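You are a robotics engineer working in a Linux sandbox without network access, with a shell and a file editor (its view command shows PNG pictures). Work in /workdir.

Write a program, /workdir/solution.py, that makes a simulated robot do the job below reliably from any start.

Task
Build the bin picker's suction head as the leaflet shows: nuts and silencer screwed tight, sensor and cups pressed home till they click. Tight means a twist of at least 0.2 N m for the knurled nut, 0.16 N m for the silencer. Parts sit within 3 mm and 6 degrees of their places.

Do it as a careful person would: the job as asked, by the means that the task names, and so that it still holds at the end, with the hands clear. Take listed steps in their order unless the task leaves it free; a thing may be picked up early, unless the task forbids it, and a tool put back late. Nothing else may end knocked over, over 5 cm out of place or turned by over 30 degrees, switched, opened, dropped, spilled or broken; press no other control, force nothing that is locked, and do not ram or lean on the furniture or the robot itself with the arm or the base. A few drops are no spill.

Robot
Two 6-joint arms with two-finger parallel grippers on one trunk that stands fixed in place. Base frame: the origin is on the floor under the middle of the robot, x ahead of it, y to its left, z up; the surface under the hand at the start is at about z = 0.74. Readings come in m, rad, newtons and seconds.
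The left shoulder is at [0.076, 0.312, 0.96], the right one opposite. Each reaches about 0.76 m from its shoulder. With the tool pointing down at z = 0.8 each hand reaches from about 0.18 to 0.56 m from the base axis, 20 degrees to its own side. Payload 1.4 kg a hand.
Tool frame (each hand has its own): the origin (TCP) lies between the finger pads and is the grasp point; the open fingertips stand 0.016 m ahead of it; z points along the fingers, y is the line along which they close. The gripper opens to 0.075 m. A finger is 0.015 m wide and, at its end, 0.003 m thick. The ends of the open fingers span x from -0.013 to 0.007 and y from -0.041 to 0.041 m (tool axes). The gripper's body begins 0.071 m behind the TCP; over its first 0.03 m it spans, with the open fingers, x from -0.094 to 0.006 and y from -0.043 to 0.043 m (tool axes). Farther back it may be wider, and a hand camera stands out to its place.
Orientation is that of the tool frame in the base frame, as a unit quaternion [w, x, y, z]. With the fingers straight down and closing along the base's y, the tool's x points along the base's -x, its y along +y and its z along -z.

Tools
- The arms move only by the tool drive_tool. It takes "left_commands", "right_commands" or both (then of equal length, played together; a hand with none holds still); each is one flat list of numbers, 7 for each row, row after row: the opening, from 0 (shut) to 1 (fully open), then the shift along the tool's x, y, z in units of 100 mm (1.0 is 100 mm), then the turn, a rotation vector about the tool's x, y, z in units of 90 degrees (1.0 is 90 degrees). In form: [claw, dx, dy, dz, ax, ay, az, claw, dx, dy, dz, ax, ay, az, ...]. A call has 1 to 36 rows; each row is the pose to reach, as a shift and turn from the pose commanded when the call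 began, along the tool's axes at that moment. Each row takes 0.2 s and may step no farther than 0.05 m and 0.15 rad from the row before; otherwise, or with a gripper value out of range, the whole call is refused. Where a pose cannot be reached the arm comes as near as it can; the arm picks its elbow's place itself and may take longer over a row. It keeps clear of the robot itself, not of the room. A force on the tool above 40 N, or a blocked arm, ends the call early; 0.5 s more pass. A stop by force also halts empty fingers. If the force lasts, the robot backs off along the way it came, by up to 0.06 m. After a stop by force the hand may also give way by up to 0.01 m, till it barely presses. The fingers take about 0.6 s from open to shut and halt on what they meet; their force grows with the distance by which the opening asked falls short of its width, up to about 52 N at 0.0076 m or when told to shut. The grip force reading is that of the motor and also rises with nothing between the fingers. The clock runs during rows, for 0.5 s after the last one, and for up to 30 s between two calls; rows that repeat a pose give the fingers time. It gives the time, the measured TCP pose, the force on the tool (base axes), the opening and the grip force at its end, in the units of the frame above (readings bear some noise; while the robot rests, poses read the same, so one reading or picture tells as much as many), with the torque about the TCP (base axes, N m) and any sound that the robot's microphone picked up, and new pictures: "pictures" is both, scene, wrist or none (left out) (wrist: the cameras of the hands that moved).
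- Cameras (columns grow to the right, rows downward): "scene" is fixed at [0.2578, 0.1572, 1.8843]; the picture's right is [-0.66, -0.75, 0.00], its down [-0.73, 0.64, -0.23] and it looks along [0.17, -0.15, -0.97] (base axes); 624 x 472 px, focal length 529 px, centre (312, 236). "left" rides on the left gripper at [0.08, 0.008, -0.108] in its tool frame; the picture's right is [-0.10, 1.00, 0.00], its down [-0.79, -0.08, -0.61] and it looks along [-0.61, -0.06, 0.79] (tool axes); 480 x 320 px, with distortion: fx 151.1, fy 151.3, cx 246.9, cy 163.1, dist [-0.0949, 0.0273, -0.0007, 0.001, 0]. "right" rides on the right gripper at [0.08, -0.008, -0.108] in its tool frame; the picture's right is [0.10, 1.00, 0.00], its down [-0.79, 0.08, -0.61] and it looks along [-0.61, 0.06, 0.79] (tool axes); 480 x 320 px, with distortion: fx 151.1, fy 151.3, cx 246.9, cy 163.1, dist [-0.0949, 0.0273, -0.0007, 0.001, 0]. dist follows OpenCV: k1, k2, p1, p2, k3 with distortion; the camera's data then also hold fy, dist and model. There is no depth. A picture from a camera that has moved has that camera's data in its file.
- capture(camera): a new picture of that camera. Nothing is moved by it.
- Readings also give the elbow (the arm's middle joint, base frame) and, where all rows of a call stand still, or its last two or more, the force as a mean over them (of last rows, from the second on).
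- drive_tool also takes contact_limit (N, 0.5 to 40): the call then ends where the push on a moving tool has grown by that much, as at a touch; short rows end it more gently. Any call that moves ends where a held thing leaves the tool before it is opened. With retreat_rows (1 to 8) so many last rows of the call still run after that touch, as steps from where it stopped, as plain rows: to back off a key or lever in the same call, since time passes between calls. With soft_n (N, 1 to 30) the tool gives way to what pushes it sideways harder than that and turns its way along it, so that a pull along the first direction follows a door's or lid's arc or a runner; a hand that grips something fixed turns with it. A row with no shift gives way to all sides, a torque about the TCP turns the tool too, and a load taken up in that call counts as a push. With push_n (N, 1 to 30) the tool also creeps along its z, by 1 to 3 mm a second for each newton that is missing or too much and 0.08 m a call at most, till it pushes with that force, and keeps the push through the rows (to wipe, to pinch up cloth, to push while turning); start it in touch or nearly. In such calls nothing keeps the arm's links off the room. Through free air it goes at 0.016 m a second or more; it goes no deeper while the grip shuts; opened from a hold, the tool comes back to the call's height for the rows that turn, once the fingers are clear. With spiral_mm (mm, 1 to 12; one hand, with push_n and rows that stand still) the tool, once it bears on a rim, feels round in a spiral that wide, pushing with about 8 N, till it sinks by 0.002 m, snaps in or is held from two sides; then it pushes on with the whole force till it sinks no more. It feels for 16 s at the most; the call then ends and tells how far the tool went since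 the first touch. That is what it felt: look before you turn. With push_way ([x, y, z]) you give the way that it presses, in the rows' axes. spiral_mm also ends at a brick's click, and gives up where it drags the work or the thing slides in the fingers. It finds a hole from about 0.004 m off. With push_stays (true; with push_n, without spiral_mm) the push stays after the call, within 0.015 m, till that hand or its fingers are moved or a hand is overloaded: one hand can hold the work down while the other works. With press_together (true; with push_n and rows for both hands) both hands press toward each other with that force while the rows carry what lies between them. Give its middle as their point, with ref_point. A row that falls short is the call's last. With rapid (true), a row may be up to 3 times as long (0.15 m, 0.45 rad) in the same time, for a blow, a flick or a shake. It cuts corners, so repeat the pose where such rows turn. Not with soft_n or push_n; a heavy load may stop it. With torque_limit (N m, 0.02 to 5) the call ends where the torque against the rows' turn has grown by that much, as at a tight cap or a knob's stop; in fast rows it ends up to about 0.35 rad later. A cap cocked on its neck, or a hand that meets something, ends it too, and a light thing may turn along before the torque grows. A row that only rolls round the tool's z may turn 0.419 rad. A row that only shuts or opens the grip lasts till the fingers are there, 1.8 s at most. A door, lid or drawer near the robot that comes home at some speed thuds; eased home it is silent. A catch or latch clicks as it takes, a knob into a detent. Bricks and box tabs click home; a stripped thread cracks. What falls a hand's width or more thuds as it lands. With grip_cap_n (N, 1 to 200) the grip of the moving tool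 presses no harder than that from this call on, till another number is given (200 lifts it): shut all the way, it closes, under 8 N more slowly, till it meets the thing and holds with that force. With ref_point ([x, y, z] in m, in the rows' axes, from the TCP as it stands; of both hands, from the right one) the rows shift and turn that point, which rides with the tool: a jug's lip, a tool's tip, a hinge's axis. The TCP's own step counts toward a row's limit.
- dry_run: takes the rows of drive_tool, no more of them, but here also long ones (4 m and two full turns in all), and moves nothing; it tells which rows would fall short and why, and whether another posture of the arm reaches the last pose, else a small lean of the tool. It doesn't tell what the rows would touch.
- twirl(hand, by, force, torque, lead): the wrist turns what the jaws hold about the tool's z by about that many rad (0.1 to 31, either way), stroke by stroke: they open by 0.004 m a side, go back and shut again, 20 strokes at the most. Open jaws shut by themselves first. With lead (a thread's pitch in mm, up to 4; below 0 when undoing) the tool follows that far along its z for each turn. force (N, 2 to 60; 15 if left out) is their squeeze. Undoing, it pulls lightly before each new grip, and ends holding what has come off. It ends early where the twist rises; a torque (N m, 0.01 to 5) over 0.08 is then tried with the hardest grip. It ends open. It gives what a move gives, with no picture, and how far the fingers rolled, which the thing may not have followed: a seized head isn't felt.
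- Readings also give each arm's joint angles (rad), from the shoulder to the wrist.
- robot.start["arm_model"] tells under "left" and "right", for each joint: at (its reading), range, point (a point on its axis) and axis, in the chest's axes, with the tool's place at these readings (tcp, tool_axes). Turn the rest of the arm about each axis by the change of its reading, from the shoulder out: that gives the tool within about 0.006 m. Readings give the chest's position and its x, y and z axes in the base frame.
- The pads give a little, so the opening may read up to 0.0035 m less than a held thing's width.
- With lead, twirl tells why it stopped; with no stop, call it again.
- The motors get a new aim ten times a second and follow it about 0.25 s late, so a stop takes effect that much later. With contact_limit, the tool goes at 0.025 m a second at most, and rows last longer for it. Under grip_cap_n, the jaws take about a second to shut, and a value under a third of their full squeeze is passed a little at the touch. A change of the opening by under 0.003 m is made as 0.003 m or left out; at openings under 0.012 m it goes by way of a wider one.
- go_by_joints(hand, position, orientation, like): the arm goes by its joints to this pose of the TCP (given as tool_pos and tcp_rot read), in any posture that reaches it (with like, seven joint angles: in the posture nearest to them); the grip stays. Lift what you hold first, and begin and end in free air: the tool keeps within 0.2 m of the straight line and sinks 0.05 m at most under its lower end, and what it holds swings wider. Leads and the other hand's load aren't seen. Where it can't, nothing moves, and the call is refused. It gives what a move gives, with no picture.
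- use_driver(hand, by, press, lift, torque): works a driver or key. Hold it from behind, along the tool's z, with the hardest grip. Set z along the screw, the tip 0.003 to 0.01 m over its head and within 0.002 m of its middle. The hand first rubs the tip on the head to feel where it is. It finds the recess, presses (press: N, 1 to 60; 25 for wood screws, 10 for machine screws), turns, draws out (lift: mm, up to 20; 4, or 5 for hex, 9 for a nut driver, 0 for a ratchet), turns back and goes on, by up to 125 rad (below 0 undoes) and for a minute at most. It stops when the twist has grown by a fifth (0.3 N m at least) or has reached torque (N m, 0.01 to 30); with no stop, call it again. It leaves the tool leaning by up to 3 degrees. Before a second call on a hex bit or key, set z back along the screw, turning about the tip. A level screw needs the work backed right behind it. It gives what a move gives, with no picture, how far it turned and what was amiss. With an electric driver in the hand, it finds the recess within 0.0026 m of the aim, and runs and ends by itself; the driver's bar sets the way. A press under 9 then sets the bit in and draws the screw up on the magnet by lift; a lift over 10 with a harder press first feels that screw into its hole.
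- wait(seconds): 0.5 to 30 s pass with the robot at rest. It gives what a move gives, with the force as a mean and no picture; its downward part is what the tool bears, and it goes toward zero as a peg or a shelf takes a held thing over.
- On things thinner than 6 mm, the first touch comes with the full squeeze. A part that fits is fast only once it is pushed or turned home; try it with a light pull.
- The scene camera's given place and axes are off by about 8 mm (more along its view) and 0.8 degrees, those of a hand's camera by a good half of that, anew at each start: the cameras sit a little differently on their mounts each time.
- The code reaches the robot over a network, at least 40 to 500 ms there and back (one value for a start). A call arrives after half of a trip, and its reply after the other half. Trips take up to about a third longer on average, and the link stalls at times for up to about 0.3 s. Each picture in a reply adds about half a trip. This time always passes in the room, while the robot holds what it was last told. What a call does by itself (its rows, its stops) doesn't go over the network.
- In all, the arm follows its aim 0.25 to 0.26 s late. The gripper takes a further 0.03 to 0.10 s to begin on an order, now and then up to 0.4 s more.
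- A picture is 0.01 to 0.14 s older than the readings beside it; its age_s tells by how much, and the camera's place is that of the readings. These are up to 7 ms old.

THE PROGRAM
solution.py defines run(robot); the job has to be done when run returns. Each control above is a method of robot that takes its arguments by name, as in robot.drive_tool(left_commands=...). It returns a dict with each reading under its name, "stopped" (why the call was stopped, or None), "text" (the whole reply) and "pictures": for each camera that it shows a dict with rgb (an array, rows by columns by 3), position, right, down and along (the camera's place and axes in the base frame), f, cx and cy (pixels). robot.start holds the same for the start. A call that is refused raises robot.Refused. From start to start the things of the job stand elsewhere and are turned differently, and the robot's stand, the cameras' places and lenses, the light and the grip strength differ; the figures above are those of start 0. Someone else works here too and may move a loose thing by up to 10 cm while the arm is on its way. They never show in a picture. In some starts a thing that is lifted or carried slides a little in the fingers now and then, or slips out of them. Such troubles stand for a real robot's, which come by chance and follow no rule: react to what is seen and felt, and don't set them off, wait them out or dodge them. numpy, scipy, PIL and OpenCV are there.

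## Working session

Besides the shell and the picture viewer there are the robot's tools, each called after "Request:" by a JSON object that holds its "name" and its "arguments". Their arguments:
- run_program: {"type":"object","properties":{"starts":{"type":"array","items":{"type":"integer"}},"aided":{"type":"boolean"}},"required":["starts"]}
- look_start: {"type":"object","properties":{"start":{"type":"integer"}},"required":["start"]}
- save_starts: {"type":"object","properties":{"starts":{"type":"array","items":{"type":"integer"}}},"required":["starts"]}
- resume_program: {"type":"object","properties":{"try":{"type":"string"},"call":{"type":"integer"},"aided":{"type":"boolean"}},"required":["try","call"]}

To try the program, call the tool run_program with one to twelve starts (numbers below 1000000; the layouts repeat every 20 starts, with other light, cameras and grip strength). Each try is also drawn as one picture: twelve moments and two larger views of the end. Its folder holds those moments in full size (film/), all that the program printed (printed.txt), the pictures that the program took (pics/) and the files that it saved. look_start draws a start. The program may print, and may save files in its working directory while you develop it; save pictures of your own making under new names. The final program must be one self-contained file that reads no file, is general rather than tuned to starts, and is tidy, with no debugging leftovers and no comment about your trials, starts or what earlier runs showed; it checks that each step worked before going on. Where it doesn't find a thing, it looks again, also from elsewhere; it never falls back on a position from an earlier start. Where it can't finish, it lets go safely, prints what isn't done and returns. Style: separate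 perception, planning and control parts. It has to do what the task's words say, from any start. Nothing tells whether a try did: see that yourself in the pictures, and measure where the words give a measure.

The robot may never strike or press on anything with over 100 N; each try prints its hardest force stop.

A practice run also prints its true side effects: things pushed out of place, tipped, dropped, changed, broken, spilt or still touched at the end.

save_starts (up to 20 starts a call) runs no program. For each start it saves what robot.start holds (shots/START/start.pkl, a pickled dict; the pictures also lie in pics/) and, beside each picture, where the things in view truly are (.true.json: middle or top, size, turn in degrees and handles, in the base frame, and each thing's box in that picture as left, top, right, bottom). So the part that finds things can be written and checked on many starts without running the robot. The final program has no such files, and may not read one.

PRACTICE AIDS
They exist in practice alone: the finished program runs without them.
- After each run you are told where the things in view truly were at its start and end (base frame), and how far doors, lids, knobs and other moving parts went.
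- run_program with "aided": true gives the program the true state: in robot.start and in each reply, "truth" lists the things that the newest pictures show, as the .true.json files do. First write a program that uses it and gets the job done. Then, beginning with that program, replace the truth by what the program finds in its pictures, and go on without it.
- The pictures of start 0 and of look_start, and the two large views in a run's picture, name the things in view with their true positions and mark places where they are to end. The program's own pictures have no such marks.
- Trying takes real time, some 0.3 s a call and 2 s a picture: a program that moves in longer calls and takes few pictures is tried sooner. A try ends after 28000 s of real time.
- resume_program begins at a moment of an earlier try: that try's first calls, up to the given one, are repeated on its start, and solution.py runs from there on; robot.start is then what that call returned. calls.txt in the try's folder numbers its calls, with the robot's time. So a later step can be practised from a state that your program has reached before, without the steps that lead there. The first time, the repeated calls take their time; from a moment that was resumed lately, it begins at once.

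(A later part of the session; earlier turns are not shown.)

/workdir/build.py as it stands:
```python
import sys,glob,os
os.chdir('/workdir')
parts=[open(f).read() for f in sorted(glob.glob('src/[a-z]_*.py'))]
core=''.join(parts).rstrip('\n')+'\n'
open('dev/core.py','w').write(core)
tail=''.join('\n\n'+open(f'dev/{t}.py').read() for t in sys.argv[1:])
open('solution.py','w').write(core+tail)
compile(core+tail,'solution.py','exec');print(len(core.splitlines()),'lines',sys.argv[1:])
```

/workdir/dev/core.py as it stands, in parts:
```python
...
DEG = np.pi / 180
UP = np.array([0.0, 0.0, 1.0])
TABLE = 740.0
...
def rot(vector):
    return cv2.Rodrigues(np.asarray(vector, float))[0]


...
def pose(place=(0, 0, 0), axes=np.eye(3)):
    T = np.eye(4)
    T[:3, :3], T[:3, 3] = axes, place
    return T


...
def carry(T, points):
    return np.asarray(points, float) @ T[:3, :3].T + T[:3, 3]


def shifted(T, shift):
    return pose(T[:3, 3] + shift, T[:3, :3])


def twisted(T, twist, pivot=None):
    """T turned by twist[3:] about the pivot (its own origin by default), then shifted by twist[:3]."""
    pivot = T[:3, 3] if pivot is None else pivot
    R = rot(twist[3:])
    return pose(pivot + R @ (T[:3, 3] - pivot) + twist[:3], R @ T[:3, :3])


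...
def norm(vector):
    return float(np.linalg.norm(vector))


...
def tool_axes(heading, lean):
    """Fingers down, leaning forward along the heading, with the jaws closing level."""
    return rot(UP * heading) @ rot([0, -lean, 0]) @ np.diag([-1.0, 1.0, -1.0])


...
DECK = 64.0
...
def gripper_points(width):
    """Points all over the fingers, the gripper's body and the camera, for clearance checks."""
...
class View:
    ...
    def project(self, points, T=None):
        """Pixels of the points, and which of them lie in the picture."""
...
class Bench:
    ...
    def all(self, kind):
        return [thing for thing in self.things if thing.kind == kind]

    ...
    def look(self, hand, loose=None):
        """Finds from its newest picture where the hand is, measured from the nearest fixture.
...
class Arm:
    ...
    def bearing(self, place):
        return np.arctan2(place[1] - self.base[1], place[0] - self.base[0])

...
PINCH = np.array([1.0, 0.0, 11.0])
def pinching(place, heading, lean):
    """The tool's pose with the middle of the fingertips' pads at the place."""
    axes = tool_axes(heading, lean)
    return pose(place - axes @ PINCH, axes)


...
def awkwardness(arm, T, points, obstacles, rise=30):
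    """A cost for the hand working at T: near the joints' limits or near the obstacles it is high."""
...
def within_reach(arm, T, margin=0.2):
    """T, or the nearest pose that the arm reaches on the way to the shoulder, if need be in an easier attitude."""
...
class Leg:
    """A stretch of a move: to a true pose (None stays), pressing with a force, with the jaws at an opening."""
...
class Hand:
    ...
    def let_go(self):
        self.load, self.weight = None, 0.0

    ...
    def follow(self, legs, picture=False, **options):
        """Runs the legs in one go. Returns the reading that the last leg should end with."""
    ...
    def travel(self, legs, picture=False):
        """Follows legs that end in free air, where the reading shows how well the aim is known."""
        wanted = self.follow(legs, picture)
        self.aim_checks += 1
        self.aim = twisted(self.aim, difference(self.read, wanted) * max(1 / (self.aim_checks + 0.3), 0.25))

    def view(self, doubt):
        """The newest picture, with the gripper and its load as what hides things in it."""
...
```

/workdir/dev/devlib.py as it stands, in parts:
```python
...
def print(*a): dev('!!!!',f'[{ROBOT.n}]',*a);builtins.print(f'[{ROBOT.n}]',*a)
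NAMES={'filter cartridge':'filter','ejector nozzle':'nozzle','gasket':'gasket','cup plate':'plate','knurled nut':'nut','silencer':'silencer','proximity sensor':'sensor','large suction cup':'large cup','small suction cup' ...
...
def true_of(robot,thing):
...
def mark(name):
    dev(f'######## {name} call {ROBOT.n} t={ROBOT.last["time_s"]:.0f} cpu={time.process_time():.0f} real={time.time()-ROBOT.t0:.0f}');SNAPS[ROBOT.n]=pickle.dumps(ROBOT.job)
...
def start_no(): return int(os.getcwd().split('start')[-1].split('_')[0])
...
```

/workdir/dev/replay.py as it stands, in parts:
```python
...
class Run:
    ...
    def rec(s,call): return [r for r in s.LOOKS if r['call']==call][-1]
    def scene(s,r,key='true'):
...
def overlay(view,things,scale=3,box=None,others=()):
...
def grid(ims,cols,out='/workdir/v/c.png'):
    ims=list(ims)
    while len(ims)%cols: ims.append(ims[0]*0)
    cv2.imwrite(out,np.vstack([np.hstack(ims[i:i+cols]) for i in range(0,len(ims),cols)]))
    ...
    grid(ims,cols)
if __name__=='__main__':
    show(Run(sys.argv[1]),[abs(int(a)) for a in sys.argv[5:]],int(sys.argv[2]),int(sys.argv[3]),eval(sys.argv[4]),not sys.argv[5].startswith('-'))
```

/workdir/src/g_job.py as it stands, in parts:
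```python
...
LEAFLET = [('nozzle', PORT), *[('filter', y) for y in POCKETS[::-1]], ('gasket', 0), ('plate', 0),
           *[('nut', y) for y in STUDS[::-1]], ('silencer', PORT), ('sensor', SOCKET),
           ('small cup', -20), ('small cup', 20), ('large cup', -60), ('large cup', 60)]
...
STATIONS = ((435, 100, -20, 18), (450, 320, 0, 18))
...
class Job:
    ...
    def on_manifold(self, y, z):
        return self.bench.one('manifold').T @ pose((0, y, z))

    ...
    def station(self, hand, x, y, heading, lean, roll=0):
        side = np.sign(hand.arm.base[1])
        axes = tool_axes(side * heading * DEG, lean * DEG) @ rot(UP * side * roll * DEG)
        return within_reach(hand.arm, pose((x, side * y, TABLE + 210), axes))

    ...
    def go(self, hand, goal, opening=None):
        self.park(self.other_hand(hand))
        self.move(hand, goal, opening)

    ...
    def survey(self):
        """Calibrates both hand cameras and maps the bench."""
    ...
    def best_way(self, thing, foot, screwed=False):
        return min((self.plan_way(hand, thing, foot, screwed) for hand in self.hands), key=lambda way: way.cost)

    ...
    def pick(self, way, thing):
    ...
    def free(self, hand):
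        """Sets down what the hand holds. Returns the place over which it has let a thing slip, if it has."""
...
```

```bash
cd /workdir; cp -r src src_v4; cat > dev/x20.py <<'EOF'
def exp(robot):
    job=Job(robot);job.survey();rng=np.random.default_rng(start_no());B=job.bench;REC=[]
    for kind in ('sensor','nozzle','filter','silencer','large cup','small cup'):
        try:
            thing=B.all(kind)[-1 if kind=='filter' else 0];y=[y for k,y in LEAFLET if k==kind][0]
            way=job.best_way(thing,job.on_manifold(y,DECK));hand=way.hand;mark('drop '+kind)
            job.pick(way,thing)
            up=shifted(hand.true,UP*rng.uniform(20,36));a=rng.uniform(0,2*np.pi)
            tw=np.r_[rng.normal(0,6,2),0,np.cos(a)*0.4,np.sin(a)*0.4,0]*([1,1,1,1,1,1] if kind!='silencer' else [1,1,1,1.5,1.5,1])
            T=within_reach(hand.arm,twisted(up,tw,carry(up,PINCH)),0.1)
            hand.travel([Leg(up,step=8),Leg(T,rest=1)]);hand.let_go();B.things.remove(thing)
            hand.follow([Leg(opening=75,rest=6),Leg(within_reach(hand.arm,shifted(T,UP*60)),rest=4)],picture=True)
            place=thing.place;c0=robot.n
            heading=hand.arm.bearing(place)
            over=within_reach(hand.arm,pose(np.r_[place[:2],TABLE+170]-rot(UP*heading)[:,0]*40,tool_axes(heading,20*DEG)))
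            job.go(hand,over,75);B.look(hand)
            ts=[t for t in robot.truth if NAMES.get(t['name'])==kind]
            ts=[t for t in ts if t['tilt']>20] or ts
            r=true_of(robot,thing)
            if r is None: builtins.print(kind,'gone');continue
            t=min(ts,key=lambda t:norm(np.array(t['centre'])*1e3-r[1]));c=np.array(t['centre'])*1e3+carry(thing.T,(0,0,thing.height/2))-r[1]
            builtins.print(kind,(np.array(t['centre'])*1e3).round(),t['tilt'],t['yaw'])
            if t['tilt']<20: continue
            for st in (STATIONS[0],STATIONS[1]):
                job.go(hand,job.station(hand,*st),75);B.look(hand)
            for h in (-55,0,55):
                T=pinching(c+UP*45,hand.arm.bearing(c)+h*DEG,45*DEG)
                if awkwardness(hand.arm,T,gripper_points(45),B.things)<8: job.go(hand,T,45);B.look(hand)
            REC.append((kind,c,t,list(range(c0+1,robot.n+1))));pickle.dump(REC,open('drops.pkl','wb'))
        except Trouble as e:
            builtins.print(kind,e)
            for h in job.hands: job.free(h)
EOF
python3 build.py devlib x20
```

```text
1792 lines ['devlib', 'x20']
```

Request:
{"name": "run_program", "arguments": {"starts": [120,122,123,127], "aided": true}}

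```text
start 120: the program ran to its end; ended at 234 s after 69 calls; force stops 0; side effects: none; picture: runs/042_start120/film.png
truly, at the start (base frame, m): filter cartridge middle [0.476, -0.18, 0.757], turned -90.0 degrees; filter cartridge middle [0.476, -0.264, 0.757], turned -90.0 degrees; filter cartridge middle [0.476, -0.306, 0.757], turned -90.0 degrees; filter cartridge middle [0.476, -0.39, 0.757], turned -90.0 degrees; ejector nozzle middle [0.476, -0.222, 0.764], turned -90.0 degrees; gasket middle [0.581, -0.305, 0.756], turned -90.0 degrees; cup plate middle [0.581, 0.405, 0.769], turned -90.0 degrees; knurled nut middle [0.474, 0.149, 0.748], turned -90.0 degrees; knurled nut middle [0.425, 0.202, 0.748], turned -63.0 degrees; silencer middle [0.431, -0.02, 0.758], turned -59.0 degrees; proximity sensor middle [0.476, -0.348, 0.766], turned -90.0 degrees; large suction cup middle [0.476, 0.478, 0.763], turned -90.0 degrees; small suction cup middle [0.476, 0.416, 0.763], turned -90.0 degrees; small suction cup middle [0.476, 0.292, 0.763], turned -90.0 degrees; large suction cup middle [0.476, 0.354, 0.763], turned -90.0 degrees
truly, at the end (base frame, m): filter cartridge middle [0.477, -0.179, 0.757], turned -90.0 degrees; filter cartridge middle [0.349, -0.24, 0.749], turned -59.0 degrees; filter cartridge middle [0.476, -0.306, 0.757], turned -90.0 degrees; filter cartridge middle [0.476, -0.39, 0.757], turned -90.0 degrees; ejector nozzle middle [0.206, -0.392, 0.747], turned 32.0 degrees; gasket middle [0.581, -0.305, 0.756], turned -90.0 degrees; cup plate middle [0.581, 0.405, 0.769], turned -90.0 degrees; knurled nut middle [0.474, 0.149, 0.748], turned -90.0 degrees; knurled nut middle [0.425, 0.202, 0.748], turned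 -63.0 degrees; silencer middle [0.358, 0.036, 0.758], turned -68.0 degrees; proximity sensor middle [0.517, -0.384, 0.749], turned 4.0 degrees; large suction cup middle [0.461, 0.495, 0.763], turned -90.0 degrees; small suction cup middle [0.476, 0.416, 0.763], turned -90.0 degrees; small suction cup middle [0.512, 0.204, 0.753], turned 46.0 degrees; large suction cup middle [0.476, 0.354, 0.763], turned -90.0 degrees; leaflet middle [0.822, 0.073, 0.873], turned -84.0 degrees
sensor [517.0 -384.0 749.0] 90 4.0
nozzle [206.0 -392.0 747.0] 90 32.0
filter [349.0 -240.0 749.0] 90 -59.0
silencer [358.0 36.0 758.0] 0 -68.0
large cup [461.0 495.0 763.0] 0 -90.0
small cup [458.0 188.0 753.0] 88 -55.0

start 122: the program ran to its end; ended at 277 s after 77 calls; force stops 0; side effects: none; picture: runs/042_start122/film.png
truly, at the start (base frame, m): filter cartridge middle [0.476, -0.18, 0.757], turned -90.0 degrees; filter cartridge middle [0.476, -0.264, 0.757], turned -90.0 degrees; filter cartridge middle [0.476, -0.306, 0.757], turned -90.0 degrees; filter cartridge middle [0.476, -0.39, 0.757], turned -90.0 degrees; ejector nozzle middle [0.476, -0.222, 0.764], turned -90.0 degrees; gasket middle [0.581, -0.305, 0.756], turned -90.0 degrees; cup plate middle [0.581, 0.405, 0.769], turned -90.0 degrees; knurled nut middle [0.438, 0.041, 0.748], turned -125.0 degrees; knurled nut middle [0.501, 0.127, 0.748], turned -125.0 degrees; silencer middle [0.492, -0.056, 0.758], turned -105.0 degrees; proximity sensor middle [0.476, -0.348, 0.766], turned -90.0 degrees; large suction cup middle [0.476, 0.478, 0.763], turned -90.0 degrees; small suction cup middle [0.476, 0.416, 0.763], turned -90.0 degrees; small suction cup middle [0.476, 0.292, 0.763],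 turned -90.0 degrees; large suction cup middle [0.476, 0.354, 0.763], turned -90.0 degrees
truly, at the end (base frame, m): filter cartridge middle [0.476, -0.18, 0.757], turned -90.0 degrees; filter cartridge middle [0.476, -0.264, 0.757], turned -90.0 degrees; filter cartridge middle [0.543, -0.301, 0.749], turned -168.0 degrees; filter cartridge middle [0.476, -0.39, 0.757], turned -90.0 degrees; ejector nozzle middle [0.469, -0.21, 0.758], turned -153.0 degrees; gasket middle [0.581, -0.305, 0.756], turned -90.0 degrees; cup plate middle [0.581, 0.405, 0.769], turned -90.0 degrees; knurled nut middle [0.438, 0.041, 0.748], turned -125.0 degrees; knurled nut middle [0.501, 0.127, 0.748], turned -125.0 degrees; silencer middle [0.369, 0.041, 0.758], turned -104.0 degrees; proximity sensor middle [0.536, -0.338, 0.749], turned -30.0 degrees; large suction cup middle [0.476, 0.478, 0.763], turned -90.0 degrees; small suction cup middle [0.476, 0.416, 0.763], turned -90.0 degrees; small suction cup middle [0.464, 0.168, 0.753], turned 70.0 degrees; large suction cup middle [0.535, 0.331, 0.757], turned -123.0 degrees; leaflet middle [0.744, -0.028, 0.873], turned -87.0 degrees
sensor [522.0 -329.0 749.0] 90 148.0
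nozzle [469.0 -210.0 758.0] 90 -153.0
filter [543.0 -301.0 749.0] 90 -168.0
silencer [369.0 41.0 758.0] 0 -104.0
large cup [535.0 331.0 757.0] 180 -123.0
small cup [464.0 168.0 753.0] 88 70.0

start 123: the program ran to its end; ended at 270 s after 72 calls; force stops 0; side effects: none; picture: runs/042_start123/film.png
truly, at the start (base frame, m): filter cartridge middle [0.476, -0.18, 0.757], turned -90.0 degrees; filter cartridge middle [0.476, -0.264, 0.757], turned -90.0 degrees; filter cartridge middle [0.476, -0.306, 0.757], turned -90.0 degrees; filter cartridge middle [0.476, -0.39, 0.757], turned -90.0 degrees; ejector nozzle middle [0.476, -0.222, 0.764], turned -90.0 degrees; gasket middle [0.581, -0.305, 0.756], turned -90.0 degrees; cup plate middle [0.581, 0.405, 0.769], turned -90.0 degrees; knurled nut middle [0.497, 0.025, 0.748], turned -95.0 degrees; knurled nut middle [0.429, 0.217, 0.748], turned -124.0 degrees; silencer middle [0.499, -0.111, 0.758], turned -87.0 degrees; proximity sensor middle [0.476, -0.348, 0.766], turned -90.0 degrees; large suction cup middle [0.476, 0.478, 0.763], turned -90.0 degrees; small suction cup middle [0.476, 0.416, 0.763], turned -90.0 degrees; small suction cup middle [0.476, 0.292, 0.763], turned -90.0 degrees; large suction cup middle [0.476, 0.354, 0.763], turned -90.0 degrees
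truly, at the end (base frame, m): filter cartridge middle [0.476, -0.18, 0.757], turned -90.0 degrees; filter cartridge middle [0.477, -0.264, 0.757], turned -104.0 degrees; filter cartridge middle [0.486, -0.285, 0.765], turned -84.0 degrees; filter cartridge middle [0.476, -0.389, 0.757], turned -85.0 degrees; ejector nozzle middle [0.464, -0.247, 0.758], turned 86.0 degrees; gasket middle [0.581, -0.305, 0.756], turned -90.0 degrees; cup plate middle [0.581, 0.405, 0.769], turned -90.0 degrees; knurled nut middle [0.497, 0.025, 0.748], turned -95.0 degrees; knurled nut middle [0.429, 0.217, 0.748], turned -124.0 degrees; silencer middle [0.382, 0.027, 0.756], turned 147.0 degrees; proximity sensor middle [0.453, -0.37, 0.758], turned -65.0 degrees; large suction cup middle [0.394, 0.48, 0.757], turned -87.0 degrees; small suction cup middle [0.476, 0.416, 0.763], turned -90.0 degrees; small suction cup middle [0.536, 0.33, 0.757], turned -28.0 degrees; large suction cup middle [0.476, 0.354, 0.763], turned -90.0 degrees; notepad middle [0.801, 0.52, 0.744], turned -82.0 degrees
sensor [453.0 -370.0 758.0] 117 -65.0
nozzle [464.0 -247.0 758.0] 90 84.0
filter [486.0 -285.0 765.0] 0 -84.0
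silencer [382.0 27.0 756.0] 90 147.0
large cup [394.0 480.0 757.0] 180 -87.0
small cup [536.0 330.0 757.0] 180 -28.0

start 127: the program ran to its end; ended at 195 s after 53 calls; force stops 0; side effects: none; picture: runs/042_start127/film.png
truly, at the start (base frame, m): filter cartridge middle [0.476, -0.18, 0.757], turned -90.0 degrees; filter cartridge middle [0.476, -0.264, 0.757], turned -90.0 degrees; filter cartridge middle [0.476, -0.306, 0.757], turned -90.0 degrees; filter cartridge middle [0.476, -0.39, 0.757], turned -90.0 degrees; ejector nozzle middle [0.476, -0.222, 0.764], turned -90.0 degrees; gasket middle [0.581, -0.305, 0.756], turned -90.0 degrees; cup plate middle [0.581, 0.405, 0.769], turned -90.0 degrees; knurled nut middle [0.461, 0.092, 0.748], turned -106.0 degrees; knurled nut middle [0.526, 0.187, 0.748], turned -82.0 degrees; silencer middle [0.428, -0.113, 0.758], turned -94.0 degrees; proximity sensor middle [0.476, -0.348, 0.766], turned -90.0 degrees; large suction cup middle [0.476, 0.478, 0.763], turned -90.0 degrees; small suction cup middle [0.476, 0.416, 0.763], turned -90.0 degrees; small suction cup middle [0.476, 0.292, 0.763], turned -90.0 degrees; large suction cup middle [0.476, 0.354, 0.763], turned -90.0 degrees
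truly, at the end (base frame, m): filter cartridge middle [0.439, -0.132, 0.753], turned -88.0 degrees; filter cartridge middle [0.476, -0.264, 0.757], turned -90.0 degrees; filter cartridge middle [0.476, -0.306, 0.757], turned -90.0 degrees; filter cartridge middle [0.476, -0.39, 0.757], turned -90.0 degrees; ejector nozzle middle [0.466, -0.208, 0.758], turned -138.0 degrees; gasket middle [0.581, -0.305, 0.756], turned -90.0 degrees; cup plate middle [0.581, 0.405, 0.769], turned -90.0 degrees; knurled nut middle [0.461, 0.092, 0.748], turned -106.0 degrees; knurled nut middle [0.526, 0.187, 0.748], turned -82.0 degrees; silencer middle [0.42, -0.102, 0.758], turned -95.0 degrees; proximity sensor middle [0.532, -0.39, 0.749], turned -51.0 degrees; large suction cup middle [0.476, 0.478, 0.763], turned -90.0 degrees; small suction cup middle [0.534, 0.392, 0.753], turned 156.0 degrees; small suction cup middle [0.476, 0.292, 0.763], turned -90.0 degrees; large suction cup middle [0.473, 0.338, 0.763], turned -91.0 degrees; notepad middle [0.801, 0.52, 0.744], turned -82.0 degrees
sensor [532.0 -390.0 749.0] 90 -51.0
nozzle [466.0 -208.0 758.0] 90 -138.0
filter [439.0 -132.0 753.0] 0 -88.0
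silencer the silencer is not where it was
large cup [473.0 338.0 763.0] 0 -91.0
small cup [534.0 392.0 753.0] 88 156.0
```

```bash
cd /workdir/dev; export OMP_NUM_THREADS=1 OPENBLAS_NUM_THREADS=1; cat > t1.py <<'EOF'
from replay import *
import os
def dataset():
    D=[]
    for d in sorted(glob.glob('/workdir/runs/04[2-9]_*')):
        if not os.path.exists(d+'/drops.pkl'): continue
        R=Run(d)
        for kind,c,t,calls in pickle.load(open(d+'/drops.pkl','rb')):
            V=[]
            for n in calls:
                try: r=R.rec(n)
                except IndexError: continue
                b,h,l=R.scene(r);V.append((n,h.view((0,)*6),r['width']>70))
            D.append(dict(run=d[-12:],kind=kind,c=c,t=t,views=V,bench=b,R=R))
    return D
def crop(v,c,things=(),half=28,scale=4):
    p=v.project(np.array([c]))[0][0];k=np.clip(150/norm(c-v.eye),0.5,1.5);half=int(half*k*1.2)
    im=overlay(v,things,6);H,W=v.image.shape[:2];x,y=int((W-p[0])*6),int((H-p[1])*6)
    im=cv2.getRectSubPix(im,(half*12,half*12),(x,y));return cv2.resize(im,(200,200),interpolation=cv2.INTER_AREA)
if __name__=='__main__':
    D=dataset();ims=[]
    for x in sorted(D,key=lambda x:x['kind']):
        far=[v for v in x['views'] if v[2]];nearv=[v for v in x['views'] if not v[2]]
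        row=[crop(v,x['c']) for n,v,f in (far[:1]+nearv)[:4]]
        cv2.putText(row[0],f"{x['run'][-3:]} {x['kind']} {x['t']['tilt']}",(2,12),0,0.45,(0,255,255),1)
        ims+=row+[row[0]*0]*(4-len(row))
    grid(ims,8)
EOF
python3 t1.py; grep -A6 "drop silencer" ../runs/042_start127/dev.txt | cut -c1-200
```

```text
######## drop silencer call 34 t=128 cpu=28 real=263
---- pick silencer [428.1 -115.8 740.0] l c=0.6 ln=21 h=-48>[-10]
[35] l move q=1.00 sur=[1.4 -0.5 -0.0] silencer:0.21 w=46.4 F=[-0.2 0.4 2.3] Mz=0.01 off=[1.5 -0.1 0.3] [0.1 -0.2 0.1] TRUE=[ 420 -102  758] 0/-95 e-t=[7.5 -11.6 -0.2]
[35] l move q=1.00 sur=[-0.0 -0.2 -0.2] silencer:0.23 w=46.4 F=[-0.2 0.4 2.3] Mz=0.01 off=[1.5 -0.3 0.1] [0.1 -0.3 0.2] TRUE=[ 420 -102  758] 0/-95 e-t=[7.5 -11.6 -0.2]
######## drop large cup call 35 t=134 cpu=30 real=274
---- pick large cup [478.3 351.2 746.0] l c=1.4 ln=33 h=7>[-32]
[36] l move q=0.96 sur=[0.3 -2.9 -0.9] large cup:0.90 w=49.5 F=[-0.7 0.1 1.3] Mz=0.02 off=[-1.1 -3.4 -2.9] [-0.5 -0.1 -0.0] TRUE=[476 354 763] 0/-90 e-t=[-0.2 -0.0 -0.7]
```

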